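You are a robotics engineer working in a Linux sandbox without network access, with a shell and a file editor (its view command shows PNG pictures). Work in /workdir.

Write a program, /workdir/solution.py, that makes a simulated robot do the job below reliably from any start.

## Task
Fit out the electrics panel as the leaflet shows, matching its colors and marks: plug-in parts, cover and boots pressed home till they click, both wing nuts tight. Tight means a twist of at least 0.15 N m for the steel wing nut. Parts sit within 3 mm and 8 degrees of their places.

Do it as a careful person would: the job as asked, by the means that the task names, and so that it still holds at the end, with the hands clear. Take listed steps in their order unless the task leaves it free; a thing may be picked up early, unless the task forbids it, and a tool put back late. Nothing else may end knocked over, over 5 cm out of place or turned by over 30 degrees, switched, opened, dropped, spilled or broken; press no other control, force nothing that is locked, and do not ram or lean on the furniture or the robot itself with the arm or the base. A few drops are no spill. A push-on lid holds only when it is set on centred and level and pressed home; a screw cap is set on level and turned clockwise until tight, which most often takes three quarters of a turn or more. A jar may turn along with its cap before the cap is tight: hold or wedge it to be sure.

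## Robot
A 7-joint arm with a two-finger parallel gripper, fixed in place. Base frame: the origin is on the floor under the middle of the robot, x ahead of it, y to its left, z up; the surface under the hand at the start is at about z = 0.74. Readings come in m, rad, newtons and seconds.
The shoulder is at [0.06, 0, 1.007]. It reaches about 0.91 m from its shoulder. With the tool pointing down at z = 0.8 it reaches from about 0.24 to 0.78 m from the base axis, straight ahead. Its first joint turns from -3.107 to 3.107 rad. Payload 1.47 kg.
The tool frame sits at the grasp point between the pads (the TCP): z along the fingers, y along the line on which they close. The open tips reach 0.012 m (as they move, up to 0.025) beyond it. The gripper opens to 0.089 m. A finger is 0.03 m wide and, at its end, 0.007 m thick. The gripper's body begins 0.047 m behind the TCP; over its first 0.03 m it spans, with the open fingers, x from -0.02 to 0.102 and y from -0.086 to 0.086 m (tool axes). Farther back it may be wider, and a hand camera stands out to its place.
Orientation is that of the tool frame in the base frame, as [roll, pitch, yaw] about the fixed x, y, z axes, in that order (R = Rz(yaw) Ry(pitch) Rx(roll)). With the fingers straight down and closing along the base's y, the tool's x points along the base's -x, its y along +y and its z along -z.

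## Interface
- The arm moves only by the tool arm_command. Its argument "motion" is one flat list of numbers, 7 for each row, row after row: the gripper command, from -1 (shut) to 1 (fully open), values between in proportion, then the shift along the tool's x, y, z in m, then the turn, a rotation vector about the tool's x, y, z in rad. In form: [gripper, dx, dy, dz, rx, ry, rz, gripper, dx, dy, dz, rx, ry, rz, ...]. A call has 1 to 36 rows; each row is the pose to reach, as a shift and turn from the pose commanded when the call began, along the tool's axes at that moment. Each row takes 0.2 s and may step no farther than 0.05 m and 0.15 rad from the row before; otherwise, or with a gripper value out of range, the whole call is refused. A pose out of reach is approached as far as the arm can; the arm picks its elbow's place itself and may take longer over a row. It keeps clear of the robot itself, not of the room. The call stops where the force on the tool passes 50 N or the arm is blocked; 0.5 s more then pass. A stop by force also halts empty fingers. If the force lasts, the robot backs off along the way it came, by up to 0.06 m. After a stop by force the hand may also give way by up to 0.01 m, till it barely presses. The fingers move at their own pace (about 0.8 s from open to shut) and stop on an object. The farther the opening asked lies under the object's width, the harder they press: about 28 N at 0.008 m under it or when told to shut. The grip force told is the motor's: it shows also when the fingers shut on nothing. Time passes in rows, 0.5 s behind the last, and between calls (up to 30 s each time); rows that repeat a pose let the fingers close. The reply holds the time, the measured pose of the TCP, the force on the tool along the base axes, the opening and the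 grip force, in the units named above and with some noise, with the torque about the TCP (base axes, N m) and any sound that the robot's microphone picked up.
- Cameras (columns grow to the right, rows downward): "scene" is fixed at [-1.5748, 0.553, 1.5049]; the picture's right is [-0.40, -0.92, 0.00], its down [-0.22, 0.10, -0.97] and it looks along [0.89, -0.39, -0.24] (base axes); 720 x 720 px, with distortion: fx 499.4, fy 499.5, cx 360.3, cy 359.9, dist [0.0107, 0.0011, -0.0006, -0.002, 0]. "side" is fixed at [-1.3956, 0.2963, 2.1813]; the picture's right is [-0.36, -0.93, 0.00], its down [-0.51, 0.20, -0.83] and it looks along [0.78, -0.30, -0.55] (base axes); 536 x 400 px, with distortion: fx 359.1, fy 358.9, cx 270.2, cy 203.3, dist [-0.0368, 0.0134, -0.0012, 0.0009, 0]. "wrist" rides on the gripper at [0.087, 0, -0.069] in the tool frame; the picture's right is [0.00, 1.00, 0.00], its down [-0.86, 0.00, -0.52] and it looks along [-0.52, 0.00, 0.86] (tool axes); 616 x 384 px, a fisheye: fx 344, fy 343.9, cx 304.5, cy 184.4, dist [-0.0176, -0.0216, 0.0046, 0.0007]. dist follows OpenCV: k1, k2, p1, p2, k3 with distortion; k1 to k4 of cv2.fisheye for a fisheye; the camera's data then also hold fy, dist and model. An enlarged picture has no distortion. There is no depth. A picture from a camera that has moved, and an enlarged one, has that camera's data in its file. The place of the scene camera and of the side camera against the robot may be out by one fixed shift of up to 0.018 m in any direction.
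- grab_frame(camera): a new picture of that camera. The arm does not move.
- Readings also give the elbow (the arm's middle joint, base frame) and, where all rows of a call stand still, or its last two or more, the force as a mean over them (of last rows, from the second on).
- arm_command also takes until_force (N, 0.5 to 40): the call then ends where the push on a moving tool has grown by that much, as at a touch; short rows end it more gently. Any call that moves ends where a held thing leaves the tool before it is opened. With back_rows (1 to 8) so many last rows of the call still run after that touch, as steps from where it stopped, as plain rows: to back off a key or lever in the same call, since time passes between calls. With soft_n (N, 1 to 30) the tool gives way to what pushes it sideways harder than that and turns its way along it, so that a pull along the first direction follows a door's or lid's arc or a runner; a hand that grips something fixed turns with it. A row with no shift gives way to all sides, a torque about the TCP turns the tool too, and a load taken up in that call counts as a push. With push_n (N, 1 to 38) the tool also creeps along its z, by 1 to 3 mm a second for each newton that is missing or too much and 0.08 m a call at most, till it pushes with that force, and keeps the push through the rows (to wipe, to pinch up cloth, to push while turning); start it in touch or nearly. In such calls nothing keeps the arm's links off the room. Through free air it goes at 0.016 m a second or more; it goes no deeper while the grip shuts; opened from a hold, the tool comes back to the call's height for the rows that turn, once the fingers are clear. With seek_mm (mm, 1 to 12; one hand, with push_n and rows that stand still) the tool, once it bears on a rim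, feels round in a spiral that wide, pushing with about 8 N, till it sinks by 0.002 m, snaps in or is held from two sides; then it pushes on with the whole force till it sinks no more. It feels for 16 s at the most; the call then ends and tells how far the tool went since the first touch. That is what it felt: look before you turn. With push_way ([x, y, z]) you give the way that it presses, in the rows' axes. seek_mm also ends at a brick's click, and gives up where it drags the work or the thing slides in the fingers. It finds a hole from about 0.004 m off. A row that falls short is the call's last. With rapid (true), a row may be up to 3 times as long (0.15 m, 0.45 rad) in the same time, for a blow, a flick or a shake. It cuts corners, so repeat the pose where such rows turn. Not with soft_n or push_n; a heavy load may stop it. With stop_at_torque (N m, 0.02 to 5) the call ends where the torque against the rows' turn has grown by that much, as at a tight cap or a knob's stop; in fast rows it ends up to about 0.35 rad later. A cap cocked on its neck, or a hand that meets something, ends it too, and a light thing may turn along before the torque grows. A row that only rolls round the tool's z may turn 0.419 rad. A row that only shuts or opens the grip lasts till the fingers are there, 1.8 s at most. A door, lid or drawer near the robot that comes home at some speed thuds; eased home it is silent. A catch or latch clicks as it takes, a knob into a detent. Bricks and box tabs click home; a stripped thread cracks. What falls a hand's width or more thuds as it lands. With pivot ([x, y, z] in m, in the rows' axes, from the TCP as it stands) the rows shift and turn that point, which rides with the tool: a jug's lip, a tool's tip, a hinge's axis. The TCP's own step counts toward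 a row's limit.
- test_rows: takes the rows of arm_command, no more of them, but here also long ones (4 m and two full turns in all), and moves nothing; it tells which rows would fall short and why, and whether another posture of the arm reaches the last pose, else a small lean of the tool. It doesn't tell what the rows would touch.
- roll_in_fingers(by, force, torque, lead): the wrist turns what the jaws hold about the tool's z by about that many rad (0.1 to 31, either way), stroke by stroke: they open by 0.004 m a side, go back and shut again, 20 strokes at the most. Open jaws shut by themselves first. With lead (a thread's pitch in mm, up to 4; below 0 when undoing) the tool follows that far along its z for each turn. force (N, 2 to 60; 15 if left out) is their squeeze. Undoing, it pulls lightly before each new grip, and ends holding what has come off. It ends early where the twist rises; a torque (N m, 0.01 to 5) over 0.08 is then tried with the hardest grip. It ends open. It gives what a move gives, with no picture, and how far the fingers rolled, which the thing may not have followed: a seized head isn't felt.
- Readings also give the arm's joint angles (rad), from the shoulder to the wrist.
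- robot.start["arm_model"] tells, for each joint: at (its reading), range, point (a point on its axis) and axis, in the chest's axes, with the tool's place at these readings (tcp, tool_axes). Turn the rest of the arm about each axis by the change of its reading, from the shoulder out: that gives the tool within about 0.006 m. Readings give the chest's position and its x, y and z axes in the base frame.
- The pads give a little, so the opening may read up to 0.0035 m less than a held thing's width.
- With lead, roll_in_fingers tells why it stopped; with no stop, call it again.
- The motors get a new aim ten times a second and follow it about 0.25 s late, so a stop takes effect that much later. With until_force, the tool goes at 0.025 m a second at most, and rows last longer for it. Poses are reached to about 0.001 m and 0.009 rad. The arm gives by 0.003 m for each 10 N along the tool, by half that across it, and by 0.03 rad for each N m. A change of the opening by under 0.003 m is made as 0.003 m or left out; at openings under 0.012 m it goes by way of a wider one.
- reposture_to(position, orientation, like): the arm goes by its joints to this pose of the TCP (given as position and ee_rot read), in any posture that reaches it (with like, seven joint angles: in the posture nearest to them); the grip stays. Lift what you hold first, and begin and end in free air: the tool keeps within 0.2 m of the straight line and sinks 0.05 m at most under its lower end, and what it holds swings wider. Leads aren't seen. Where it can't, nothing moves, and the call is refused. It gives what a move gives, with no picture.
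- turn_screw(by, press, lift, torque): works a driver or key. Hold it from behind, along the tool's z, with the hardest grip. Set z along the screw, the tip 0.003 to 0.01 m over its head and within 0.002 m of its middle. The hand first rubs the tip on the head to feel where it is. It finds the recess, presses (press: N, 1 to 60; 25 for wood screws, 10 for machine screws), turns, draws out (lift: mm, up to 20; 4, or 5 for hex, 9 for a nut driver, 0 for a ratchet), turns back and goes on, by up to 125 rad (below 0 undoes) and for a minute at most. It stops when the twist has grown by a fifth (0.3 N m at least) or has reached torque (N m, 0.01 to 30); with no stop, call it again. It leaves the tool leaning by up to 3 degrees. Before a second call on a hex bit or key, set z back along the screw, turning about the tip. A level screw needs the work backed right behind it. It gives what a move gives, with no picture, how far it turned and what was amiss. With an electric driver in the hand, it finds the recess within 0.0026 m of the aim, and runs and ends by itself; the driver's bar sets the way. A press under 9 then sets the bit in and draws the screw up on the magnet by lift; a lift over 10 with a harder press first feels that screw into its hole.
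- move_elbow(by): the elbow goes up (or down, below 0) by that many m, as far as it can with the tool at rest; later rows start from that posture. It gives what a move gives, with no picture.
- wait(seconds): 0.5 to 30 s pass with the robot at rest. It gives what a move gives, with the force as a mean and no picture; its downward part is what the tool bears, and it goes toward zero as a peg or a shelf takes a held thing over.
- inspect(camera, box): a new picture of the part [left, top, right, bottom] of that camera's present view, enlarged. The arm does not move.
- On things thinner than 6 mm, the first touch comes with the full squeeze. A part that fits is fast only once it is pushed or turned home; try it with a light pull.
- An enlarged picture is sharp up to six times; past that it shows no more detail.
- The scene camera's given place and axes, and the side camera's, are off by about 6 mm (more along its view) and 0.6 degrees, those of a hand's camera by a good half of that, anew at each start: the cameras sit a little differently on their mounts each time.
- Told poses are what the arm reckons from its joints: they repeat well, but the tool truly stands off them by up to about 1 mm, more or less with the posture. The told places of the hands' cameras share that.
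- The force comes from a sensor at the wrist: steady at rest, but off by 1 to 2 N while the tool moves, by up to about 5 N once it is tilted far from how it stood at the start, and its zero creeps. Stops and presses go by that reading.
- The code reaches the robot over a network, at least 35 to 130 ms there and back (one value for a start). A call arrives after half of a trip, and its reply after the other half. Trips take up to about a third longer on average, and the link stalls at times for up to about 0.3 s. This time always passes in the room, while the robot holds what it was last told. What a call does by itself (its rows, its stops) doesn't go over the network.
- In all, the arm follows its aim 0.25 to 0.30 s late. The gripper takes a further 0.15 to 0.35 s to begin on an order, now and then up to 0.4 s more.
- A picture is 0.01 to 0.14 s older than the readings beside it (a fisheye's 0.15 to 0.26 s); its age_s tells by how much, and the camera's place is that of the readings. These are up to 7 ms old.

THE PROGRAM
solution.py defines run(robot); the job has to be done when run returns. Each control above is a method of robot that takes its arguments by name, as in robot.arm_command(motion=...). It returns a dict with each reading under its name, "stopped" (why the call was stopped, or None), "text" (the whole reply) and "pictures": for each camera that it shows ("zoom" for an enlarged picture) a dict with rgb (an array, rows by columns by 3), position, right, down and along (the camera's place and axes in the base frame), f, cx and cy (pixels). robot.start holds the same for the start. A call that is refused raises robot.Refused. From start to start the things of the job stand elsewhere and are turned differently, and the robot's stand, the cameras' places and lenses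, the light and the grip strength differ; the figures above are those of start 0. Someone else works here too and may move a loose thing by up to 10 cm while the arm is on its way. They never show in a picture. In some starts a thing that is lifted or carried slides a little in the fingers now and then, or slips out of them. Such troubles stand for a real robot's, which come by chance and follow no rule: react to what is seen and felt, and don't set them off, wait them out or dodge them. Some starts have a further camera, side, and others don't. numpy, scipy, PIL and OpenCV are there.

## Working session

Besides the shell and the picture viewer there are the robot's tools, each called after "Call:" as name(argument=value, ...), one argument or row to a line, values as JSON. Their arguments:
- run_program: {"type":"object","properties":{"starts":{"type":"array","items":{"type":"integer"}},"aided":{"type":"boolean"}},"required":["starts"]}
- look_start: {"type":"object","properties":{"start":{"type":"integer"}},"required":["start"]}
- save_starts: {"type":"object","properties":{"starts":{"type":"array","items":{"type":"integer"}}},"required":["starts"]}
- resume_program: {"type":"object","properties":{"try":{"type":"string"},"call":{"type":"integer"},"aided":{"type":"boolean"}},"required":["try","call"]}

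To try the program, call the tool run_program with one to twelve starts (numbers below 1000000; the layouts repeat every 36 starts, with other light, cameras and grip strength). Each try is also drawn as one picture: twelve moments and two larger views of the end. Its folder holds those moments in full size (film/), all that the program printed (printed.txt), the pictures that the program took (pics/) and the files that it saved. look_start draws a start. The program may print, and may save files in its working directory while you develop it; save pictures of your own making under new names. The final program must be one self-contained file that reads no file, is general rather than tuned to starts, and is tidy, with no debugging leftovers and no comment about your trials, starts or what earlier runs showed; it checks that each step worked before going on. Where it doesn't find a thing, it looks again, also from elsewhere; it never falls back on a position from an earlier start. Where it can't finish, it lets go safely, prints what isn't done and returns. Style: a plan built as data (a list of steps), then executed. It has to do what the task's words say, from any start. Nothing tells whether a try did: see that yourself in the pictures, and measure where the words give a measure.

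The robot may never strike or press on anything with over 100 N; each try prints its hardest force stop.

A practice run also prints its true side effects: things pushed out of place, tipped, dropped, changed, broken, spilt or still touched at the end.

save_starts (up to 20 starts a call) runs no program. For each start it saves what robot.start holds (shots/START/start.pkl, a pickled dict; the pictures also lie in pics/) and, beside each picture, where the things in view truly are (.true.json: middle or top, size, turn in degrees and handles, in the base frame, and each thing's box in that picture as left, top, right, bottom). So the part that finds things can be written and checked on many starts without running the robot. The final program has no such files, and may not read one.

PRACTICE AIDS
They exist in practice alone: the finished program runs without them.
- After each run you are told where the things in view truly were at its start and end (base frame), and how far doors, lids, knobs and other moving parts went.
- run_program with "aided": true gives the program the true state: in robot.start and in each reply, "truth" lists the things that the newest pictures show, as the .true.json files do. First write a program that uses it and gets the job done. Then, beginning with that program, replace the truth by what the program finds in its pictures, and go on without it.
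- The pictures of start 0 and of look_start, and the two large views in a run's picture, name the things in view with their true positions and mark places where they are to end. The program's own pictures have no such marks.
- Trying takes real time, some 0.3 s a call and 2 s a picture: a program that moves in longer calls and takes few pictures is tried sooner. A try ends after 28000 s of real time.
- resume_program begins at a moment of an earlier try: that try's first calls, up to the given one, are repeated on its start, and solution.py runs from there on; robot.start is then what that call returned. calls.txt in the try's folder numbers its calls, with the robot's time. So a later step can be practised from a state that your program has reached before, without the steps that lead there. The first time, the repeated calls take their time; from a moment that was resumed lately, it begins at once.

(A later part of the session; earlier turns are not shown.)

```bash
cd /workdir; cat src/30_vision.py src/35_search.py
```

```text
# ---------------------------------------------------------------- pictures

# Colours as shares of the table's, the spread of their hue and of their lightness, and how far shade deepens
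# and glare bleaches them.
PAINTS = {
    'slate': ((0.42, 0.48, 0.62), 0.035, 0.4, None), 'black': ((0.28, 0.29, 0.34), 0.035, 0.5, None),
    'white': ((1.15, 1.21, 1.38), 0.016, 0.3, None), 'metal': ((1.0, 1.06, 1.25), 0.018, 0.6, None),
    'clear': ((0.78, 0.81, 0.87), 0.011, 0.3, None), 'table': ((1.0, 1.0, 1.0), 0.008, 0.4, None),
    'rust': ((0.87, 0.37, 0.27), 0.035, 0.4, None), 'wood': ((0.82, 0.65, 0.47), 0.016, 0.5, None),
    'blue': ((0.33, 0.58, 1.17), 0.035, 0.6, (-0.2, 0.25)), 'red': ((1.05, 0.32, 0.34), 0.03, 0.6, (-0.2, 0.45)),
    'orange': ((1.14, 0.62, 0.19), 0.035, 0.5, (0, 0.2)), 'yellow': ((1.2, 1.1, 0.42), 0.022, 0.5, (-0.3, 0.25)),
    'beige': ((1.11, 0.96, 0.73), 0.012, 0.35, (-0.05, 0.2)), 'green': ((0.37, 0.92, 0.56), 0.04, 0.6, (-0.45, 0.3)),
}


def tone(rgb):
    total = rgb.sum(-1, keepdims=True) + 0.06
    return np.concatenate([(rgb[..., ::2] + 0.02) / total, np.log(total)], -1)


def table_tint(rgb):
    """The colour of the table, taken as the commonest of the warm, light ones in a picture."""
    pixels = rgb[::4, ::4].reshape(-1, 3).astype(np.float32)
    warmth = pixels[:, 1] - pixels[:, 2] + 0.2 * pixels.sum(1)
    return np.median(pixels[warmth >= np.percentile(warmth, 70)], axis=0)


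def camera_pose(picture):
    T = shift(np.asarray(picture['position']) * 1000)
    T[:3, :3] = Rotation.from_matrix(np.column_stack([picture[axis] for axis in ('right', 'down', 'along')])).as_matrix()
    return T


class View:
    """An undistorted picture with the pose of the camera that took it."""

    def __init__(self, picture, mount=np.eye(4), cover=(), tint=None):
        self.rgb = np.asarray(picture['rgb'], np.uint8)
        self.tint = tint if tint is not None else table_tint(self.rgb)
        self.told = camera_pose(picture)
        self.focal, self.centre = picture['f'], np.array([picture['cx'], picture['cy']])
        self.cover = list(cover)
        self.layers = {}
        self.lines = np.full((*self.rgb.shape[:2], 2), 100, np.uint8)
        self.remount(mount)

    def remount(self, mount):
        self.pose = self.told @ mount
        self.eye = self.pose[:3, 3]

    def project(self, points):
        local = (points - self.eye) @ self.pose[:3, :3]
        return local[..., :2] / np.maximum(local[..., 2:], 1.0) * self.focal + self.centre

    def rays(self, pixels):
        flat = (np.asarray(pixels, float) - self.centre) / self.focal
        return np.concatenate([flat, np.ones_like(flat[..., :1])], -1) @ self.pose[:3, :3].T

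    def ground(self, pixels, height):
        rays = self.rays(pixels)
        return self.eye + rays * ((height - self.eye[2]) / np.minimum(rays[..., 2:], -1e-3))

    def scale(self, point):
        """Pixels to the millimetre at a point."""
        return self.focal / max((point - self.eye) @ self.pose[:3, 2], 1.0)

    def holds(self, pixels, border=2):
        size = np.array(self.rgb.shape[1::-1])
        return ((pixels > border) & (pixels < size - 1 - border)).all(-1)

    def slopes(self, pixels, blur):
        """Colour gradients at some pixels; the root evens them out between dark and bright things."""
        blur = 2 ** (round(2 * np.log2(np.clip(blur, 1, 12))) / 2)
        stride = round(blur / 1.25)
        if blur not in self.layers:
            soft = cv2.GaussianBlur(16 * np.sqrt(self.rgb + np.float32(8)), (0, 0), blur)
            self.layers[blur] = [np.rint(cv2.Sobel(soft, cv2.CV_32F, *d)[::stride, ::stride] * 16 * blur).astype(np.int16)
                                 for d in ((1, 0), (0, 1))]
        return [sample(layer, pixels / stride) / np.float32(128) for layer in self.layers[blur]]

    def likeness(self, paint):
        """How near each pixel comes to a paint, from 0 to 250."""
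        if paint not in self.layers:
            colour, hue, light, gloss = PAINTS[paint]
            pure = tone(np.array(colour))
            glare = (tone(np.array(PAINTS['white'][0])) - pure) * (1, 1, 0)
            root = np.linalg.cholesky(np.linalg.inv(np.diag([hue, hue, light]) ** 2 + np.outer(glare, glare) * 0.2 ** 2)).T / 2
            off, glare = cv2.transform(self.tones(), np.column_stack([root, -root @ pure])), np.float32(root @ glare)
            if gloss:
                off -= np.clip(off @ glare / (glare @ glare), *gloss)[..., None] * glare
            self.layers[paint] = np.rint(250 / (1 + cv2.transform(off * off, np.ones((1, 3)))) ** 2).astype(np.uint8)
        return self.layers[paint]

    def tones(self):
        if 'tone' not in self.layers:
            self.layers['tone'] = tone(cv2.GaussianBlur(self.rgb / np.float32(self.tint), (0, 0), 1.0)).astype(np.float16)
        return self.layers['tone'].astype(np.float32)

    def contrast(self, pixels, normals, blur):
        """Strength of the edges that cross the normals at these pixels."""
        dx, dy = self.slopes(pixels, blur)
        nx, ny = normals[..., :1].astype(np.float32), normals[..., 1:].astype(np.float32)
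        across, along = (np.sqrt(np.einsum('...i,...i', v, v)) for v in (dx * nx + dy * ny, dy * nx - dx * ny))
        return np.maximum(across - 1.5 * along, 0)

    def busyness(self, scale):
        """How near each pixel is to edges that no known thing accounts for, from 0 to 250."""
        if 'busy' not in self.layers:
            pixels = np.dstack(np.meshgrid(*(np.arange(0, size, 2) for size in self.rgb.shape[1::-1])))
            strength = sum((slope ** 2).sum(-1) for slope in self.slopes(pixels, 0.5 * scale))
            fresh = strength / (strength + 30) * (self.lines[::2, ::2] == 100).all(-1)
            near = np.clip(cv2.GaussianBlur(np.float32(fresh), (0, 0), 1.5 * scale) / 0.3, 0, 1)
            self.layers['busy'] = cv2.resize(np.uint8(250 * near ** 2), self.rgb.shape[1::-1])
        return self.layers['busy']

    def discount(self, shape, T, others=()):
        """Notes where a known thing's edges run, so that they don't speak for another."""
        points, pixels, normals, _ = self.edges(shape, T, others)
        for point, pixel, (x, y) in zip(points, pixels, normals):
            scale = self.scale(point)
            ends = np.rint(pixel + np.outer((1, -1), (y, -x)) * scale * shape.step / 2).astype(int).tolist()
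            cv2.line(self.lines, *ends, (200 * x * x, 100 + 200 * x * y), int(min(2 * scale, 4 + scale)) + 1)

    def novelty(self, pixels, normals):
        x, y = normals.T
        alike = np.einsum('...i,...i', sample(self.lines, pixels) / 100 - 1, np.column_stack([x * x - y * y, 2 * x * y]))
        return 1 - 0.75 * np.clip(alike, 0, 1) ** 4

    def edges(self, shape, T, others=()):
        points, along, outer = shape.outline(T, self.eye, [*self.cover, *others])
        pixels = self.project(points)
        tangent = unit(self.project(points + 0.1 * along) - pixels)
        keep = self.holds(pixels, 4)
        return points[keep], pixels[keep], (tangent[:, ::-1] * (1, -1))[keep], outer[keep]


def sample(image, pixels):
    flat = np.asarray(pixels, np.float32).reshape(-1, 2)
    count = len(flat)
    flat = np.resize(flat, (count // 1024 + 1, 1024, 2))
    values = cv2.remap(image, flat, None, cv2.INTER_LINEAR, borderMode=cv2.BORDER_REPLICATE)
    return values.reshape(-1, *image.shape[2:])[:count].reshape(pixels.shape[:-1] + image.shape[2:])


def match_edges(view, shape, T, reach, others=()):
    """Pairs the model's edges with the picture's: points, lever rows (mm to mm), offsets and weights."""
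    points, pixels, normals, outer = view.edges(shape, T, others)
    if not len(points):
        return np.zeros((0, 3)), np.zeros((0, 3)), np.zeros(0), np.zeros(0)
    scale = view.scale(points.mean(0))
    width = max(reach * scale, 2.0)
    steps = np.linspace(-width, width, 21)
    line = pixels[:, None] + normals[:, None] * steps[:, None]
    strength = view.contrast(line, normals[:, None], width / 6)
    peak = (strength[:, 1:-1] >= strength[:, :-2]) & (strength[:, 1:-1] > strength[:, 2:])
    merit = peak * np.sqrt(strength[:, 1:-1]) * np.exp(-1.2 * (steps[1:-1] / width) ** 2)
    rows, best = np.arange(len(points)), merit.argmax(1) + 1
    before, at, after = (strength[rows, best + k] for k in (-1, 0, 1))
    offset = steps[best] + 0.5 * (after - before) / np.maximum(2 * at - before - after, 1e-6) * width / 10
    weight = (merit.max(1) > 0) * at ** 2 / (at ** 2 + 25) * np.where(outer, 1.0, 0.6)
    local = (points - view.eye) @ view.pose[:3, :3]
    rows = np.column_stack([normals, -(normals * local[:, :2]).sum(1) / local[:, 2]])
    rows = rows * view.focal / local[:, 2:] / scale @ view.pose[:3, :3].T
    return points, rows, np.clip(offset, -width, width) / scale, weight


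def robust_step(rows, offsets, weights, reach, prior, drift):
    """Least squares that drops outliers; the prior pulls the unknowns toward -drift."""
    step = np.zeros(rows.shape[1])
    for limit in (1.2, 0.8, 0.6, 0.5):
        trust = weights * np.maximum(1 - ((offsets - rows @ step) / (limit * reach)) ** 2, 0) ** 2
        trust /= (0.3 + 0.5 * reach) ** 2
        step = np.linalg.solve(rows.T @ (rows * trust[:, None]) + prior,
                               rows.T @ (trust * offsets) - prior @ drift)
    return step


def fit(shape, T, views, slack, reaches=(3, 2, 1, 0.6, 0.4), others=(), axes=np.eye(3)):
    """Moves a pose until its edges lie on those in the views.

    The slack tells how far it may shift (mm) along and turn (degrees) about the given axes.
    """
    prior = np.diag(1 / (np.array(slack) * [1, 1, 1, DEG, DEG, DEG]) ** 2)
    drift = np.zeros(6)
    for reach in reaches:
        middle = carry(T, shape.middle)
        points, rows, offsets, weights = joined([match_edges(v, shape, T, reach, others) for v in views])
        rows = np.hstack([rows @ axes, cross(points - middle, rows) @ axes])
        step = robust_step(rows, offsets, weights, reach, prior, drift)
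        drift += step
        T = shift(middle + axes @ step[:3]) @ spin(axes @ step[3:]) @ shift(-middle) @ T
    return T


def fit_mount(sightings, mount, T, reaches):
    """Finds how the camera sits on its mount together with the pose of the panel.

    A sighting is a view, a shape, its pose (None for the panel's) and, if known, where the view itself shows it.
    """
    prior = np.diag(1 / np.array([50, 50, 50, 0.002, 0.002, 1, 8, 8, 8, 0.02, 0.02, 0.02]) ** 2)
    for reach in reaches:
        blocks = []
        for view, shape, held, shown in sightings:
            view.remount(mount)
            pose = T if held is None else held
            near = pose if shown is None else view.pose @ shown
            points, rows, offsets, weights = match_edges(view, shape, near, reach if shown is None else 1.0)
            offsets = offsets + (rows * (points - carry(pose @ inverse(near), points))).sum(1)
            axes = view.pose[:3, :3]
            panel = np.hstack([rows, cross(points - T[:3, 3], rows)]) * (held is None)
            camera = -np.hstack([rows @ axes, cross(points - view.eye, rows) @ axes])
            blocks.append((np.hstack([panel, camera]), offsets, weights))
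        drift = np.r_[0, 0, 0, cross(Z, T[:3, 2])[:2], 0, mount[:3, 3], rotvec(mount)]
        step = robust_step(*joined(blocks), reach, prior, drift)
        T = shift(T[:3, 3] + step[:3]) @ spin(step[3:6]) @ shift(-T[:3, 3]) @ T
        mount = mount @ shift(step[6:9]) @ spin(step[9:])
    for view, *_ in sightings:
        view.remount(mount)
    return mount, T


def agreement(kind, T, view, blur, others=(), offsets=np.zeros((1, 2)), most=400):
    """How well a view shows a thing's edges and its paints at each pixel offset, and how much of it is in view."""
    points, pixels, normals, outer = (a[::1 + len(a) // most] for a in view.edges(kind.shape, T, others))
    spots, weights, paints = kind.shape.faces(T, view.eye, [*view.cover, *others])
    spots = view.project(spots)
    weights = weights * view.holds(spots)
    if len(points) < 5 or not weights.any():
        return np.zeros((2, len(offsets))), 0.0
    pixels = pixels + offsets[:, None]
    strength = view.contrast(pixels, normals, blur * view.scale(points.mean(0))) ** 2
    support = strength / (strength + kind.edge ** 2) * view.novelty(pixels, normals)
    shares = np.where(outer, 1.0, 0.4)[:, None] * (normals @ np.linalg.eigh(normals.T @ normals)[1]) ** 2
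    edges = np.sqrt((support @ shares.sum(1) / shares.sum()) * (support @ shares / (shares.sum(0) + 1e-9)).min(1))
    colours = sum(sample(view.likeness(paint), spots[paints == paint] + offsets[:, None]) @ weights[paints == paint]
                  for paint in set(paints))
    return np.array([edges, colours / 250 / weights.sum()]), weights.sum()


def rating(kind, T, views, others=(), play=0.8):
    """How well the views agree with a thing at this pose, from 0 to 1; each view may be off by some play."""
    total, weight = np.zeros(2), 1e-6
    for view in views:
        steps = np.linspace(-play, play, 5) * view.scale(T[:3, 3])
        shares, seen = agreement(kind, T, view, 0.3, others, np.array(list(itertools.product(steps, steps))), 200)
        total, weight = total + seen * shares[:, shares[0].argmax()], weight + seen
    return total[0] / weight * np.sqrt(total[1] / weight)


def exposure(shape, T, views, others):
    """Falls from 1 toward 0 where other things would hide most of a thing from all views."""
    shares = [shape.faces(T, view.eye, others)[1].sum() / shape.faces(T, view.eye)[1].sum() for view in views]
    return min(1.0, 1.6 * max(shares, default=0.0))


def ranked(rated):
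    return sorted(rated, key=lambda item: -item[0])


def sweep(kind, view, ground, reach, others=()):
    """The likeliest rough poses of a thing on a patch of ground, with their odds: a few usual ones and one of each odd sort."""
    grain = kind.shape.radius / 11
    steps = np.arange(-(reach // grain), reach // grain + 1) * grain
    moves = np.array([(x, y, 0) for x in steps for y in steps]) @ ground[:3, :3].T
    middle = carry(ground, kind.rests[0][2, 3] * Z)
    offsets = view.project(middle + moves) - view.project(middle)
    found = collections.defaultdict(list)
    for index, rest in enumerate(kind.rests):
        turns = kind.turns if abs(rest[2, 2]) > 0.99 else 1
        for yaw in np.arange(0, 360 / turns, 12 if turns < 12 else 360):
            T = ground @ spin(yaw * DEG * Z) @ rest
            edges, colours = agreement(kind, T, view, 0.7 * grain, others, offsets, most=70)[0]
            merit = edges * np.sqrt(colours)
            found[index if index >= kind.usual else 0].append((merit.max(), shift(moves[merit.argmax()]) @ T))
    return [(0.8 if odd else 1.0, T) for odd, poses in found.items() for _, T in ranked(poses)[:1 if odd else 3]]


def align(kind, T, view, reach, others=()):
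    """Shifts a pose on the level to where a view agrees with it best."""
    middle, steps = carry(T, kind.shape.middle), np.linspace(-reach, reach, 25)
    moves = np.array([(x, y, 0) for x in steps for y in steps])
    edges, colours = agreement(kind, T, view, reach / 16, others, view.project(middle + moves) - view.project(middle), 200)[0]
    return shift(moves[np.argmax(edges * np.sqrt(colours))]) @ T


def settle(kind, T, views, others=(), loose=1.0):
    """Fits a rough pose of a lying thing to the views."""
    grain = kind.shape.radius / 11
    reaches = np.geomspace(2 * grain, max(0.5, 1.2 / max(view.scale(T[:3, 3]) for view in views)), 5)
    tilt = loose if len(kind.rests) > 1 else 0.1
    return fit(kind.shape, T, views, (10, 10, 0.3 * loose, tilt, tilt, 15), reaches, others)


def blobs(kind, view, height, count, others=()):
    """Places where a view has most of a kind's chief paint outside other things, with how much."""
    scale = view.scale(view.ground(np.array(view.rgb.shape[1::-1]) / 2, height))
    size = 0.7 * scale * np.sqrt(np.ptp(carry(kind.rests[0], kind.shape.hull)[:, :2], axis=0).prod())
    paint = view.likeness(kind.paint).copy()
    if kind.shape.radius < 20:
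        paint = cv2.multiply(paint, view.busyness(scale), scale=1 / 250)
    for shape, T in others:
        corners = np.clip(view.project(carry(T, shape.hull)), -9000, 9000)
        cv2.fillConvexPoly(paint, cv2.convexHull(corners.astype(np.int32)), 0)
    shrink = min(1.0, 12 / size)
    paint, bare = (cv2.resize(image / np.float32(250), None, fx=shrink, fy=shrink, interpolation=cv2.INTER_AREA)
                   for image in (paint, view.likeness('table')))
    size *= shrink
    merit = cv2.GaussianBlur(paint, (0, 0), 0.35 * size) - 0.7 * cv2.GaussianBlur(paint, (0, 0), size)
    rows, columns = np.nonzero((merit == ndimage.maximum_filter(merit, int(1.5 * size))) & (merit > 0.04))
    best = np.argsort(-merit[rows, columns])[:count]
    rows, columns = rows[best], columns[best]
    points = view.ground((np.column_stack([columns, rows]) + 0.5) / shrink - 0.5, height)
    return list(zip(merit[rows, columns], points, cv2.GaussianBlur(bare, (0, 0), 1.3 * size)[rows, columns]))


def find_leaflet(panel, views):
    """The leaflet's pose: where its foot parts white paper from bare table, behind the panel."""
    grid = np.array(list(itertools.product(range(260, 380, 6), range(-180, 181, 8))))
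    along = np.linspace(-205, 205, 11)
    paper = [(-93, y, 6) for y in along] + [(-96 + h / 2, y, h) for y in (-205, 205) for h in range(15, 90, 15)]
    table = [(-102, y, 0) for y in along] + [(x, y, 0) for y in (-220, 220) for x in range(-96, -66, 6)]
    best = (0.0, None)
    for yaw in np.arange(-15, 16, 2) * DEG:
        total = seen = 0
        for view, (paint, spots) in itertools.product(views, (('metal', paper), ('table', table))):
            pixels = view.project(carry(panel, carry(spin(yaw * Z), spots) + np.c_[grid, 0 * grid[:, 0]][:, None]))
            inside = view.holds(pixels)
            total, seen = total + (sample(view.likeness(paint), pixels) * inside).sum(1, float), seen + inside.sum(1)
        merit = total / (seen + 5)
        if merit.max() > best[0]:
            best = merit.max(), panel @ shift(*grid[merit.argmax()], 0) @ spin(yaw * Z)
    return best[1]
```

```bash
cd /workdir; cat src/40_arm.py
```

```text
# ---------------------------------------------------------------- the arm

LENS = shift(87, 0, -69) @ spin(-0.5428 * Y) @ spin(90 * DEG * Z)
TABLE, MAST, LEAST_BEND = 740.0, np.array([-95.0, 160.0]), 0.62


def hand_pose(point, face, lean=0.0):
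    """The tool at a point with its camera on the side `face` and its fingers pointing that way by `lean`."""
    return frame(level(face), -Z, point) @ spin(lean * Y)


class Chain:
    """The arm's kinematics."""

    def __init__(self, start):
        model = start['arm_model']
        axes, origin = np.array(start['chest axes']).T, np.array(start['chest position']) * 1000
        self.zero = np.array(model['at'])
        self.bounds = np.array(model['range']) + np.outer([0.12] * 6 + [0.27], (1, -1))
        self.bounds[3, 0] = LEAST_BEND
        self.points = np.array(model['point']) * 1000 @ axes.T + origin
        self.axes = unit(model['axis']) @ axes.T
        self.tool = shift(axes @ np.array(model['tcp']) * 1000 + origin)
        self.tool[:3, :3] = Rotation.from_matrix(axes @ np.array(model['tool_axes']).T).as_matrix()

    def forward(self, q):
        T, points, axes = np.eye(4), [], []
        for point, axis, angle in zip(self.points, self.axes, q - self.zero):
            points.append(carry(T, point))
            axes.append(T[:3, :3] @ axis)
            joint = spin(axis * angle)
            joint[:3, 3] = point - joint[:3, :3] @ point
            T = T @ joint
        return T @ self.tool, np.array(points), np.array(axes)

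    def converge(self, goal, q, bounds, pull=0.0):
        """The posture within bounds that comes nearest to a pose, and whether it gets there."""
        pull = np.diag([0, 0, 2e-4, 0, 1e-5, 0, 0]) * pull
        for _ in range(40):
            T, points, axes = self.forward(q)
            error = np.r_[(goal[:3, 3] - T[:3, 3]) / 300, cv2.Rodrigues(goal[:3, :3] @ T[:3, :3].T)[0].ravel()]
            J = np.hstack([cross(axes, T[:3, 3] - points) / 300, axes]).T
            for _ in range(2):
                step = np.linalg.solve(J.T @ J + pull + 1e-3 * np.eye(7), J.T @ error - pull @ q)
                J = J * ~np.where(step > 0, q >= bounds[:, 1], q <= bounds[:, 0])
            before, q = q, np.clip(q + step / max(1.0, np.abs(step).max() / 0.5), *bounds.T)
            if np.abs(q - before).max() < 0.005:
                break
        return q, np.linalg.norm(error) < 0.009 and self.free(points)

    def solve(self, goal, near=None):
        """Joint angles with the elbow up (or near given ones) and every joint well inside its range, or None."""
        wrist = carry(goal, (0, 0, -250)) - self.points[0]
        if np.linalg.norm(wrist) > 790:
            return None
        if near is None:
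            near = np.array([heading(wrist), 0.2, 0, 1.4, 0, 1.2, 0])
            near = self.converge(goal, near, np.vstack([self.bounds[:6], (-9, 9)]), 1.0)[0]
            near[6] = (near[6] + np.pi) % (2 * np.pi) - np.pi
        q, there = self.converge(goal, np.clip(near, *self.bounds.T), self.bounds)
        return q if there else None

    def reaches(self, *poses):
        """Whether the arm gets to all these poses with its elbow well up, and in much the same posture."""
        postures = list(itertools.takewhile(lambda q: q is not None and abs(q[2]) < 0.45, map(self.solve, poses)))
        return len(postures) == len(poses) and np.ptp(postures, axis=0).max() < 0.9

    @staticmethod
    def free(points):
        """Whether the elbow keeps clear of the camera mast on the robot's stand."""
        return np.linalg.norm(points[3, :2] - MAST) > 85

    def above(self, T, height, near):
        """A pose at a height over another, drawn toward the middle of the arm's reach if need be, and its posture."""
        outward = (T[:3, 3] - self.points[0]) * (1, 1, 0)
        inward = unit(outward) * np.sign(450 - np.linalg.norm(outward))
        rise = max(height - T[2, 3], 0)
        for share in (0, 0.3, 0.6, 1) if rise else (0,):
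            pose = shift(rise * Z + share * min(rise, 150) * inward) @ T
            posture = self.solve(pose, near)
            if posture is not None:
                return pose, posture
        return T, near

    def swing(self, first, last, depth=2):
        """Postures that lead from one to another without the tool sagging or swinging wide."""
        A, B, M = (self.forward(q)[0] for q in (first, last, (first + last) / 2))
        off = M[:3, 3] - (A[:3, 3] + B[:3, 3]) / 2
        if depth and (not -25 < off[2] < 50 or np.linalg.norm(off) > 120):
            middle = self.solve(shift(-off[2] * Z) @ M, (first + last) / 2)
            if middle is not None:
                return self.swing(first, middle, depth - 1) + self.swing(middle, last, depth - 1)
        return [last]


class Trouble(Exception):
    """A step didn't go as planned."""


class Arm:
    """Moves the tool to poses and takes pictures."""

    def __init__(self, robot):
        self.robot, self.chain = robot, Chain(robot.start)
        self.mount, self.sounds = np.eye(4), []
        self.lens = robot.start['pictures']['wrist']
        self.read(robot.start)
        self.aim, self.opening, self.seat = self.pose, self.gap, inverse(self.pose) @ camera_pose(self.lens)

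    def read(self, reply):
        self.reply, self.still = reply, False
        self.pose = shift(np.array(reply['position']) * 1000)
        self.pose[:3, :3] = Rotation.from_euler('xyz', reply['ee_rot']).as_matrix()
        self.gap, self.force = reply['finger_gap'] * 1000, np.array(reply['ft_force'])
        self.torque, self.joints = np.array(reply['torque']), np.array(reply['joint angles'])
        self.sounds += [line for line in reply['text'].splitlines() if line.startswith('heard')]

    def clicked(self):
        return any(word in sound for sound in self.sounds for word in ('snap', 'click'))

    def send(self, poses, **options):
        """Goes through poses; tells whether it came to the end of them."""
        grip = float(np.clip(self.opening / 44.4 - 1, -1, 1))
        for chunk in (poses[first:first + 36] for first in range(0, len(poses), 36)):
            rows = [inverse(self.aim) @ T for T in chunk]
            motion = [float(value) for T in rows for value in (grip, *T[:3, 3] / 1000, *rotvec(T))]
            self.read(self.robot.arm_command(motion=motion, **options))
            if self.reply['stopped'] or 'out of reach' in self.reply['text']:
                self.aim = self.pose
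                return False
            self.aim = chunk[-1]
        return True

    def line(self, goal, step=20.0, turn=0.1, rest=0, **options):
        return self.send(between(self.aim, goal, step, turn) + [goal] * rest, **options)

    def touch(self, goal, force, step=2.5):
        """Goes straight toward a pose until something resists; tells how far short of it the tool is."""
        way, lag = unit(goal[:3, 3] - self.aim[:3, 3]), self.aim[:3, 3] - self.pose[:3, 3]
        start, goal = (shift(lag - (lag @ way) * way) @ T for T in (self.aim, goal))
        self.send(between(start, goal, step, 0.1), until_force=force)
        short = (goal[:3, 3] - self.pose[:3, 3]) @ way
        if self.reply['stopped']:
            self.aim = shift(-short * way) @ goal
        return short

    def push(self, floor, limit):
        """Bears straight down till there is a click, the force is at its limit or the tool is at the floor."""
        self.rest()
        start, zero = self.aim, self.force
        while not self.clicked() and self.pose[2, 3] > floor and (self.force - zero)[2] < limit - 2:
            force = self.force - zero
            ease = np.clip(force[:2] / 7, -1, 1) * (force[2] > 4)
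            if not self.line(shift(*ease, -np.clip((limit - force[2]) / 3.5, 1.2, 2.4)) @ self.aim, rest=1):
                break
        self.rest()
        self.line(shift((self.pose[2, 3] - start[2, 3]) * Z) @ start)
        return self.clicked()

    def twist(self, angle, descent, step, torque):
        """Rolls the tool along a thread; tells whether it came to the end before the torque grew too much."""
        start, shares = self.aim, np.linspace(0, 1, 2 + int(abs(angle) / step))[1:]
        return self.send([start @ shift(k * descent * Z) @ spin(k * angle * Z) for k in shares], stop_at_torque=torque)

    def grip(self, opening):
        if opening != self.opening:
            self.opening = opening
            self.send([self.aim] * 2)

    def gripping(self):
        return self.gap > max(self.opening, 0) + 1.3

    def route(self, goal, obstacles, load):
        """The lowest free way to a pose: where to rise to, and the postures from there."""
        chain, hand = self.chain, joined([hand_boxes(round(self.gap)), *load])
        posture = chain.solve(goal)
        for room, height in itertools.product((12, 4), TABLE + np.array([0, 60, 90, 130, 180, 240, 320, 400])):
            if posture is None:
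                break
            (start, first), (end, last) = chain.above(self.aim, height, self.joints), chain.above(goal, height, posture)
            stops = chain.swing(first, last)
            way = (chain.forward(q) for a, b in zip([first] + stops, stops)
                   for q in np.linspace(a, b, 2 + int(abs(b - a).max() / 0.07)))
            slants = [T for A, B in ((self.aim, start), (goal, end)) if np.linalg.norm((A - B)[:2, 3]) > 1
                      for T in between(A, B, 12, 1)]
            if all(chain.free(points) and clearance(moved(hand, T), obstacles, horizon=13)[0] > room for T, points, _ in way) \
                    and all(clearance(moved(hand, T), obstacles)[0] > 2 for T in slants):
                return start, stops
        raise Trouble('there is no free way')

    def travel(self, goal, obstacles, load=()):
        distance, angle = apart(self.aim, goal)
        if distance > 8 or angle > 0.15:
            start, stops = self.route(goal, obstacles, load)
            if start[2, 3] > self.aim[2, 3] + 1:
                self.line(start, step=30)
                self.confirm(start)
            for posture in stops:
                self.reposture(posture, goal)
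        if not np.allclose(self.aim, goal, atol=1e-3):
            self.line(goal, step=30)
            self.confirm(goal)

    def reposture(self, posture, goal, depth=2):
        """Goes to a posture by the joints, in two legs where the arm won't do it in one."""
        T = self.chain.forward(posture)[0]
        T = goal if apart(T, goal)[0] < 5 else T
        try:
            self.read(self.robot.reposture_to(position=(T[:3, 3] / 1000).tolist(), like=posture.tolist(),
                                              orientation=Rotation.from_matrix(T[:3, :3]).as_euler('xyz').tolist()))
        except self.robot.Refused as refusal:
            if not depth:
                raise Trouble(f'the arm refused a move ({refusal})')
            for leg in ((self.joints + posture) / 2, posture):
                self.reposture(leg, goal, depth - 1)
        self.aim = T
        self.confirm(T)

    def confirm(self, goal):
        distance, angle = apart(self.pose, goal)
        if distance > 6 or angle > 0.06 or self.reply['stopped']:
            self.aim = self.pose
            raise Trouble(f'the arm fell short ({self.reply["stopped"]})')

    def rest(self):
        if not self.still:
            self.read(self.robot.wait(seconds=0.5))
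            self.still = True

    def camera(self):
        return self.pose @ self.seat @ self.mount

    def pixel(self, points):
        """Where points lie in the wrist camera's fisheye picture."""
        local = carry(inverse(self.camera()), points)
        angle = np.arctan2(np.linalg.norm(local[..., :2], axis=-1), local[..., 2])
        bent = angle * np.polyval([*self.lens['dist'][::-1], 1], angle ** 2)
        return unit(local[..., :2]) * bent[..., None] * self.lens['f'] + (self.lens['cx'], self.lens['cy'])

    def picture(self, points, margin=0.0):
        """An enlarged picture that holds these points."""
        self.rest()
        points = np.atleast_2d(points)
        pixels = self.pixel(points)
        margin *= self.lens['f'] / np.linalg.norm(points.mean(0) - self.camera()[:3, 3])
        size = np.array(self.lens['rgb'].shape[1::-1])
        low = np.clip(pixels.min(0) - margin, 0, size - 20)
        high = np.clip(pixels.max(0) + margin, low + 20, size)
        return self.robot.inspect(camera='wrist', box=[float(v) for v in (*low, *high)])['pictures']['zoom']


def between(A, B, step, turn):
    """Poses from A to B, without A."""
    distance, angle = apart(A, B)
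    count = max(1, int(np.ceil(max(distance / step, angle / turn))))
    way, twist = B[:3, 3] - A[:3, 3], rotvec(inverse(A) @ B)
    return [shift(way * k / count) @ A @ spin(twist * k / count) for k in range(1, count + 1)]
```

```bash
cd /workdir; cat src/50_bench.py
```

```text
# ---------------------------------------------------------------- what is where

SURE, LIKELY, FAINT, GLIMPSE = 0.4, 0.33, 0.26, 0.19


class Thing:
    def __init__(self, name, pose=None):
        self.name, self.kind, self.pose = name, KINDS[name], pose
        self.shape, self.fixed, self.handled, self.jammed = self.kind.shape, False, False, False
        self.last, self.haunts, self.guesses, self.enough = None, [], [], SURE

    def lose(self):
        if self.pose is not None:
            self.last, self.haunts, self.pose = self.pose, [self.middle()], None

    def middle(self):
        return carry(self.pose, self.shape.middle)


class Bench:
    """The things on the table, and the looking that keeps track of them."""

    def __init__(self, arm):
        self.arm, self.tint = arm, None
        self.panel = Thing('panel')
        self.panel.fixed = True
        self.things = [self.panel]

    def known(self, *without):
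        return [thing for thing in self.things if thing.pose is not None and thing not in without]

    def named(self, name):
        return next(thing for thing in self.things if thing.name == name)

    def others(self, *without):
        return [(thing.shape, thing.pose) for thing in self.known(*without)]

    def table(self):
        return TABLE if self.panel.pose is None else self.panel.pose[2, 3]

    def obstacles(self, *without):
        top = (np.array([[0, 0, self.table() - 100]]), np.eye(3)[None], np.array([[2000, 2000, 100]]))
        return joined([top, self.clutter(*without)]) if self.known(*without) else top

    def clutter(self, *without):
        """Boxes round the things, with some room to spare sideways: more for loose ones than for fitted ones."""
        things = self.known(*without)
        centres, axes, halves = joined([moved(thing.shape.cases, thing.pose) for thing in things])
        spare = np.concatenate([[1.0 if thing.fixed else 2.0] * len(thing.shape.corners) for thing in things])
        return centres, axes, halves + spare[:, None] * (np.abs(axes[:, 2]) < 0.95)

    def view(self, points, margin):
        arm = self.arm
        picture = arm.picture(points, margin)
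        return View(picture, arm.mount, [(hand_shape(round(arm.gap)), arm.pose)], self.tint)

    def face(self, point, distance, side, tilt):
        """Brings the camera to look at a point from one side, or from as near to that as the arm can."""
        obstacles = self.obstacles()
        tries = [(turn, tip) for turn in (0, 25, -25, 50, -50, 90, -90, 150) for tip in (0, -15, 15, -30, 30, -45, -60, -80)]
        for turn, tip in sorted(tries, key=lambda t: abs(t[0]) * (0.3 + np.sin(tilt)) + abs(t[1]) * 1.5):
            towards, slant = side + turn * DEG, tilt + tip * DEG
            T = hand_pose((0, 0, 0), towards, 20 * DEG - slant)
            T[:3, 3] = point + distance * (level(towards) * np.sin(slant) + Z * np.cos(slant)) - carry(T, LENS[:3, 3])
            if abs(slant) > 56 * DEG or clearance(moved(hand_boxes(89), T), obstacles, horizon=16)[0] < 15:
                continue
            if self.arm.chain.reaches(T):
                try:
                    return self.arm.travel(T, obstacles)
                except Trouble:
                    continue
        raise Trouble('the camera cannot get there')

    def find_panel(self):
        kind = self.panel.kind
        for angle in (20, 60, -25, 105, -70):
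            point = 520 * level(angle * DEG) + TABLE * Z
            self.face(point, 560, angle * DEG, 0)
            view = self.view(point, 300)
            rough = [T for _, spot, _ in blobs(KINDS['ignition unit'], view, TABLE + DECK, 3)
                     for _, T in sweep(kind, view, shift(spot - DECK * Z), 110)[:2]]
            rated = ranked((rating(kind, T, [view]), T) for T in (settle(kind, T, [view]) for T in rough))
            if rated and rated[0][0] > 0.45:
                T = rated[0][1]
                self.panel.pose = frame(level(heading(T[:3, 0])), Z, T[:3, 3])
                return
        raise Trouble('the panel is nowhere to be seen')

    def calibrate(self):
        """Measures the panel's place and the camera's seat from four sides."""
        arm, views, fingers = self.arm, [], []
        centre, ahead = carry(self.panel.pose, (0, 0, 15)), heading(self.panel.pose[:3, 0])
        for side, tilt in ((115, 38), (0, 0), (0, 35), (-115, 38)):
            self.face(centre, 380, ahead + side * DEG, tilt * DEG)
            views.append(self.view(centre, 140))
        self.face(carry(self.panel.pose, (60, -330, 0)), 300, ahead, 0)
        for gap in (24, 70):
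            arm.grip(gap)
            view = self.view(carry(arm.pose, (0, 0, 5)), gap / 2 + 18)
            view.cover = []
            fingers.append((view, hand_shape(round(arm.gap, 1)), arm.pose, None))
        self.measure(views, fingers)

    def measure(self, views, fingers):
        kind, mount, T = self.panel.kind, self.arm.mount, self.panel.pose
        for _ in range(2):
            shown = [fit(PANEL, align(kind, T, view, 28), [view], (8, 8, 8, 2, 2, 2), (5, 4, 3, 2, 1.5, 1)) for view in views]
            sightings = [(view, PANEL, None, inverse(view.pose) @ pose) for view, pose in zip(views, shown)]
            mount, T = fit_mount(sightings, mount, T, (40, 10, 3))
        mount, T = fit_mount([(view, PANEL, None, None) for view in views] + fingers, mount, T, (3, 2, 1.5, 1, 0.7, 0.5))
        if min(rating(kind, T, [view]) for view in views) < 0.55:
            raise Trouble('the panel could not be measured')
        self.arm.mount, self.panel.pose = mount, T

    def floor(self, thing, point):
        """The height of what a thing would lie on at a point."""
        if thing.shape.radius > 60 and not thing.handled:
            rest = self.named('rest').pose
            on_rest = rest is None or np.linalg.norm(carry(rest, (-30, 0, 0))[:2] - point[:2]) < 50
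            return self.table() + RIB * (on_rest and thing.name in ('pad', 'bar'))
        bearers = [other for other in self.known(thing) if other.fixed or other.name in ('rest', 'rack', 'cradle')]
        centres, axes, halves = joined([moved(other.shape.cases, other.pose) for other in bearers])
        local = np.einsum('kij,ki->kj', axes, np.c_[point[:2] - centres[:, :2], np.zeros(len(centres))])
        tops = centres[:, 2] + (np.abs(axes[:, 2]) * halves).sum(1)
        return tops[(np.abs(local) < halves).all(1)].max(initial=self.table())

    def landing(self, thing, eye, point):
        """Where the line of sight to a point first meets a thing lying on what is there."""
        rise = point[2] - self.floor(thing, np.zeros(3))
        for height in np.arange(105, 0, -3) if thing.handled else ():
            spot = point + (eye - point) * height / (eye - point)[2]
            if self.floor(thing, spot) + rise > spot[2]:
                return spot
        return point

    def grounded(self, thing):
        """A thing's pose, set level and exactly on what it lies on if its measured one is near to that."""
        middle, T = thing.middle(), thing.kind.levelled(thing.pose)
        square = apart(T, thing.pose)[1] < 9 * DEG
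        T = T if square else thing.pose
        foot = T[:3, 3] if thing.kind.firm and T[2, 2] > 0.98 else min(carry(T, thing.shape.hull), key=lambda point: point[2])
        sunk = self.floor(thing, middle if square else foot) - foot[2]
        return shift(sunk * Z) @ T if -4 < sunk < (8 if thing.shape.radius > 60 and not thing.handled else 3) else T

    def grounds(self, thing, point):
        """What a thing near a point may lie on: each level that is there, and a ramp where it can lean on a low edge."""
        ways = np.array([X, Y, -X, -Y]) @ self.panel.pose[:3, :3].T
        floors = np.array([self.floor(thing, point + 8 * way) for way in ways]).round(1)
        grounds = [shift(*point[:2], floor) for floor in set(floors)]
        if 3 < np.ptp(floors) < 8:
            uphill = unit((floors - floors.min()) @ ways)
            grounds.append(shift(*point[:2], floors.max() - 2) @ spin(24 * DEG * cross(uphill, Z)))
        return grounds

    def guess(self, thing, view, views, point, reach):
        """The likeliest pose in which a thing may lie near a point, with its rating."""
        kind, others = thing.kind, self.others(thing)
        views = [v for v in views if v is view or v.holds(v.project(point), -thing.shape.radius * v.scale(point) / 2)]
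        poses = [(odds, settle(kind, T, views, others, 5.0 if len(views) > 1 else 0.5))
                 for ground in self.grounds(thing, point) for odds, T in sweep(kind, view, ground, reach, others)]
        return ranked((odds * self.credit(thing, T, views), T) for odds, T in poses)[0]

    def places(self, thing, views, count):
        """The places, so many on the panel and so many off it, where the views show most of a thing's paint."""
        kind, places = thing.kind, []
        top = self.floor(thing, np.zeros(3)) + carry(kind.rests[0], kind.shape.hull)[:, 2].max() * 0.8
        masks = [(other.shape, other.pose) for other in self.known(thing, self.panel)
                 if not thing.handled or other.kind.paint == kind.paint or other.shape.radius < 20]
        masks += [] if thing.handled else [(SOCKET_ROW, self.panel.pose)]
        spots = [(merit * (1 - np.abs(view.project(point) / view.rgb.shape[0] - 0.5).max() ** 4 * 8), point, bare, view)
                 for view in views for merit, point, bare in blobs(kind, view, top, 20, masks)]
        for _, point, bare, view in ranked(spots):
            x, y, _ = carry(inverse(self.panel.pose), point)
            inside = abs(x) < 108 and abs(y - 3) < 162
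            near = any(np.linalg.norm(point - other) < 0.8 * kind.shape.radius for other, _ in places)
            if (inside or bare > 0.2) and not near and sum(inside == where for _, where in places) < count:
                places.append((point, inside))
                yield self.landing(thing, view.eye, point), view

    def candidates(self, thing, views, count, wanted=1):
        """Rated poses of a thing at the likely places, till there are as many plain sightings as are wanted."""
        found, plain = [], []
        for point, view in self.places(thing, views, count):
            merit, T = self.guess(thing, view, views, point, 0.75 * thing.shape.radius)
            found.append((merit, T))
            if merit > 0.56 and not self.clashes(thing, T) and all(apart(T, other)[0] > 30 for other in plain):
                plain.append(T)
            if len(plain) == wanted:
                break
        return found

    def take_stock(self, things, views):
        """Finds things in the views, giving each place to the sort that fits it best; tells which are in doubt."""
        sorts, sure = {thing.name: thing for thing in things}, []
        found = [(merit, T, name) for name, sort in sorts.items() for merit, T in
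                 self.candidates(sort, views, 3 if sort.shape.radius > 30 else 8, sum(t.name == name for t in things))]
        for merit, T, name in ranked(found):
            thing = next((thing for thing in things if thing.name == name and thing.pose is None), None)
            if thing and merit > 0.18 and not self.clashes(thing, T):
                thing.pose = T
                sure += [thing] * int(merit > SURE)
        return [thing for thing in things if thing not in sure]

    def clashes(self, thing, T):
        """Whether a thing at this pose would lie deep inside another."""
        core, depth = moved(thing.shape.cases, T), max(4.5, thing.shape.radius / 4)
        return any(clearance(core, moved(other.shape.cases, other.pose))[0] < -depth
                   or np.linalg.norm(other.middle() - carry(T, thing.shape.middle)) < 5 for other in self.known(thing))

    def credit(self, thing, T, views):
        """A pose's rating, lowered where it is mostly hidden or may be just a printed mark of the thing's colour."""
        kind, others = thing.kind, self.others(thing)
        marks = np.vstack([carry(other.pose, other.shape.spots[0][other.shape.spots[3] == kind.paint])
                           for other in self.known(thing) if other.fixed and other.kind.paint != kind.paint])
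        body = carry(T, kind.shape.spots[0][kind.shape.spots[3] == kind.paint].mean(0))
        printed = (np.linalg.norm((marks - body) * (1, 1, 0.15), axis=1) < 5.6).any()
        return rating(kind, T, views, others) * exposure(kind.shape, T, views, others) * (0.6 if printed else 1.0)

    def overlook(self):
        """Pictures of the whole table from above."""
        views = []
        for k, y in enumerate((-440, -220, 0, 220, 440)):
            for x in (-120, 130)[::1 if k % 2 else -1]:
                point = carry(self.panel.pose, (x, y, 0))
                self.face(point, 520, heading(point), 0)
                views.append(self.view(point, 165))
                views[-1].discount(PANEL, self.panel.pose)
        return views

    def survey(self, groups):
        """Finds all things, one group after the other, and looks closely at those in doubt."""
        views, doubtful = self.overlook(), []
        self.tint = np.median([view.tint for view in views], axis=0)
        for view in views:
            view.tint = self.tint
        self.things = [self.panel, Thing('leaflet', find_leaflet(self.panel.pose, views)), Thing('rest')]
        for names in groups:
            self.things += [Thing(name) for name in names]
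            doubtful += self.take_stock(self.things[-len(names):], views)
            if 'bar' in names:
                self.infer_rest()
        for thing in doubtful:
            with contextlib.suppress(Trouble):
                self.locate(thing)

    def infer_rest(self):
        """The wooden rest is mostly hidden, but the pad and the bar on it tell where it is."""
        pad, bar = self.named('pad').pose, self.named('bar').pose
        if pad is None or bar is None:
            raise Trouble('the pad and the bar are not to be seen')
        side = np.sign(pad[:3, 1] @ (pad - bar)[:3, 3])
        self.named('rest').pose = frame(level(heading(side * pad[:3, 1])), Z, np.r_[pad[:2, 3], self.table()])

    def refine(self, thing, T, views):
        """The rating and pose of the best fit near a pose, among those that look alike."""
        kind, others = thing.kind, self.others(thing)
        rough = fit(kind.shape, T, views, (6, 6, 6, 10, 10, 10), (6, 4, 3, 2, 1), others)
        starts = [(pose, (3, 3, 3, 8, 8, 8), 0.0) for pose in (T, *kind.lookalikes(rough))]
        starts += [(kind.levelled(pose), (3, 3, 3, 0.1, 0.1, 8), 0.05) for pose, _, _ in starts]
        poses = [(fit(kind.shape, T, views, slack, (3, 2, 1.4, 1, 0.6, 0.4), others), bonus) for T, slack, bonus in starts]
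        return ranked((self.credit(thing, T, views) + bonus, T) for T, bonus in poses)[0]

    def examine(self, thing):
        """Looks at a thing closely from two sides, measures its pose and rates it."""
        middle, radius = thing.middle(), thing.shape.radius
        lying = abs(thing.pose[2, 2]) < 0.7
        side, views = heading(thing.pose[:3, 2] if lying else middle), []
        turn = 100 * DEG * np.sign(np.sin(heading(middle) - side) + 1e-9)
        for towards in (side, side + turn):
            self.face(middle, 190 + 1.5 * radius, towards, 32 * DEG)
            views.append(self.view(middle, radius + 10))
            views[-1].discount(PANEL, self.panel.pose)
        merit, thing.pose = self.refine(thing, thing.pose, views)
        if merit < 0.6:
            other = self.refine(thing, self.guess(thing, views[0], views, middle, 0.7 * radius)[1], views)
            merit, thing.pose = other if other[0] > merit + 0.06 else (merit, thing.pose)
        thing.pose = self.grounded(thing)
        return merit

    def search(self, thing, point):
        """Candidates for a thing round a point."""
        views = []
        for turn in (-70, 70):
            self.face(point, 450, heading(point) + turn * DEG, 14 * DEG)
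            views.append(self.view(point, 135 + thing.shape.radius))
            views[-1].discount(PANEL, self.panel.pose)
        return [self.guess(thing, views[0], views, point, thing.shape.radius)] + self.candidates(thing, views, 6, 2)

    def leads(self, thing):
        """Poses worth a close look: where a thing was, near there, and then anywhere on the table."""
        if thing.last is not None:
            yield thing.last
        for point in thing.haunts + [None]:
            found = self.candidates(thing, self.overlook(), 10, 3) if point is None \
                else self.search(thing, np.r_[point[:2], self.floor(thing, point)])
            yield from [T for merit, T in ranked(found) if merit > 0.18 and not self.clashes(thing, T)][:3]

    def locate(self, thing):
        """Makes sure of where a thing lies, settling for a faint likeness only when there is no better one."""
        thing.lose()
        seen = []
        for T in self.leads(thing):
            if any(apart(T, other)[0] < 3 and apart(T, other)[1] < 0.3 for _, other in seen):
                continue
            thing.pose = T
            merit = self.examine(thing)
            seen.append((merit, thing.pose))
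            expected = T is thing.last and np.linalg.norm(thing.middle() - carry(T, thing.shape.middle)) < 5
            if merit > (thing.enough if expected else max(thing.enough, LIKELY) if T is thing.last else SURE):
                return
            thing.pose = None
        faint = [(merit * 0.7 ** sum(apart(T, old)[0] < 10 for old in thing.guesses), merit, T)
                 for merit, T in seen if merit > FAINT]
        if not faint:
            raise Trouble(f'the {thing.name} is nowhere to be seen')
        _, merit, thing.pose = ranked(faint)[0]
        thing.guesses.append(thing.pose)
        thing.enough = 0.85 * merit
```

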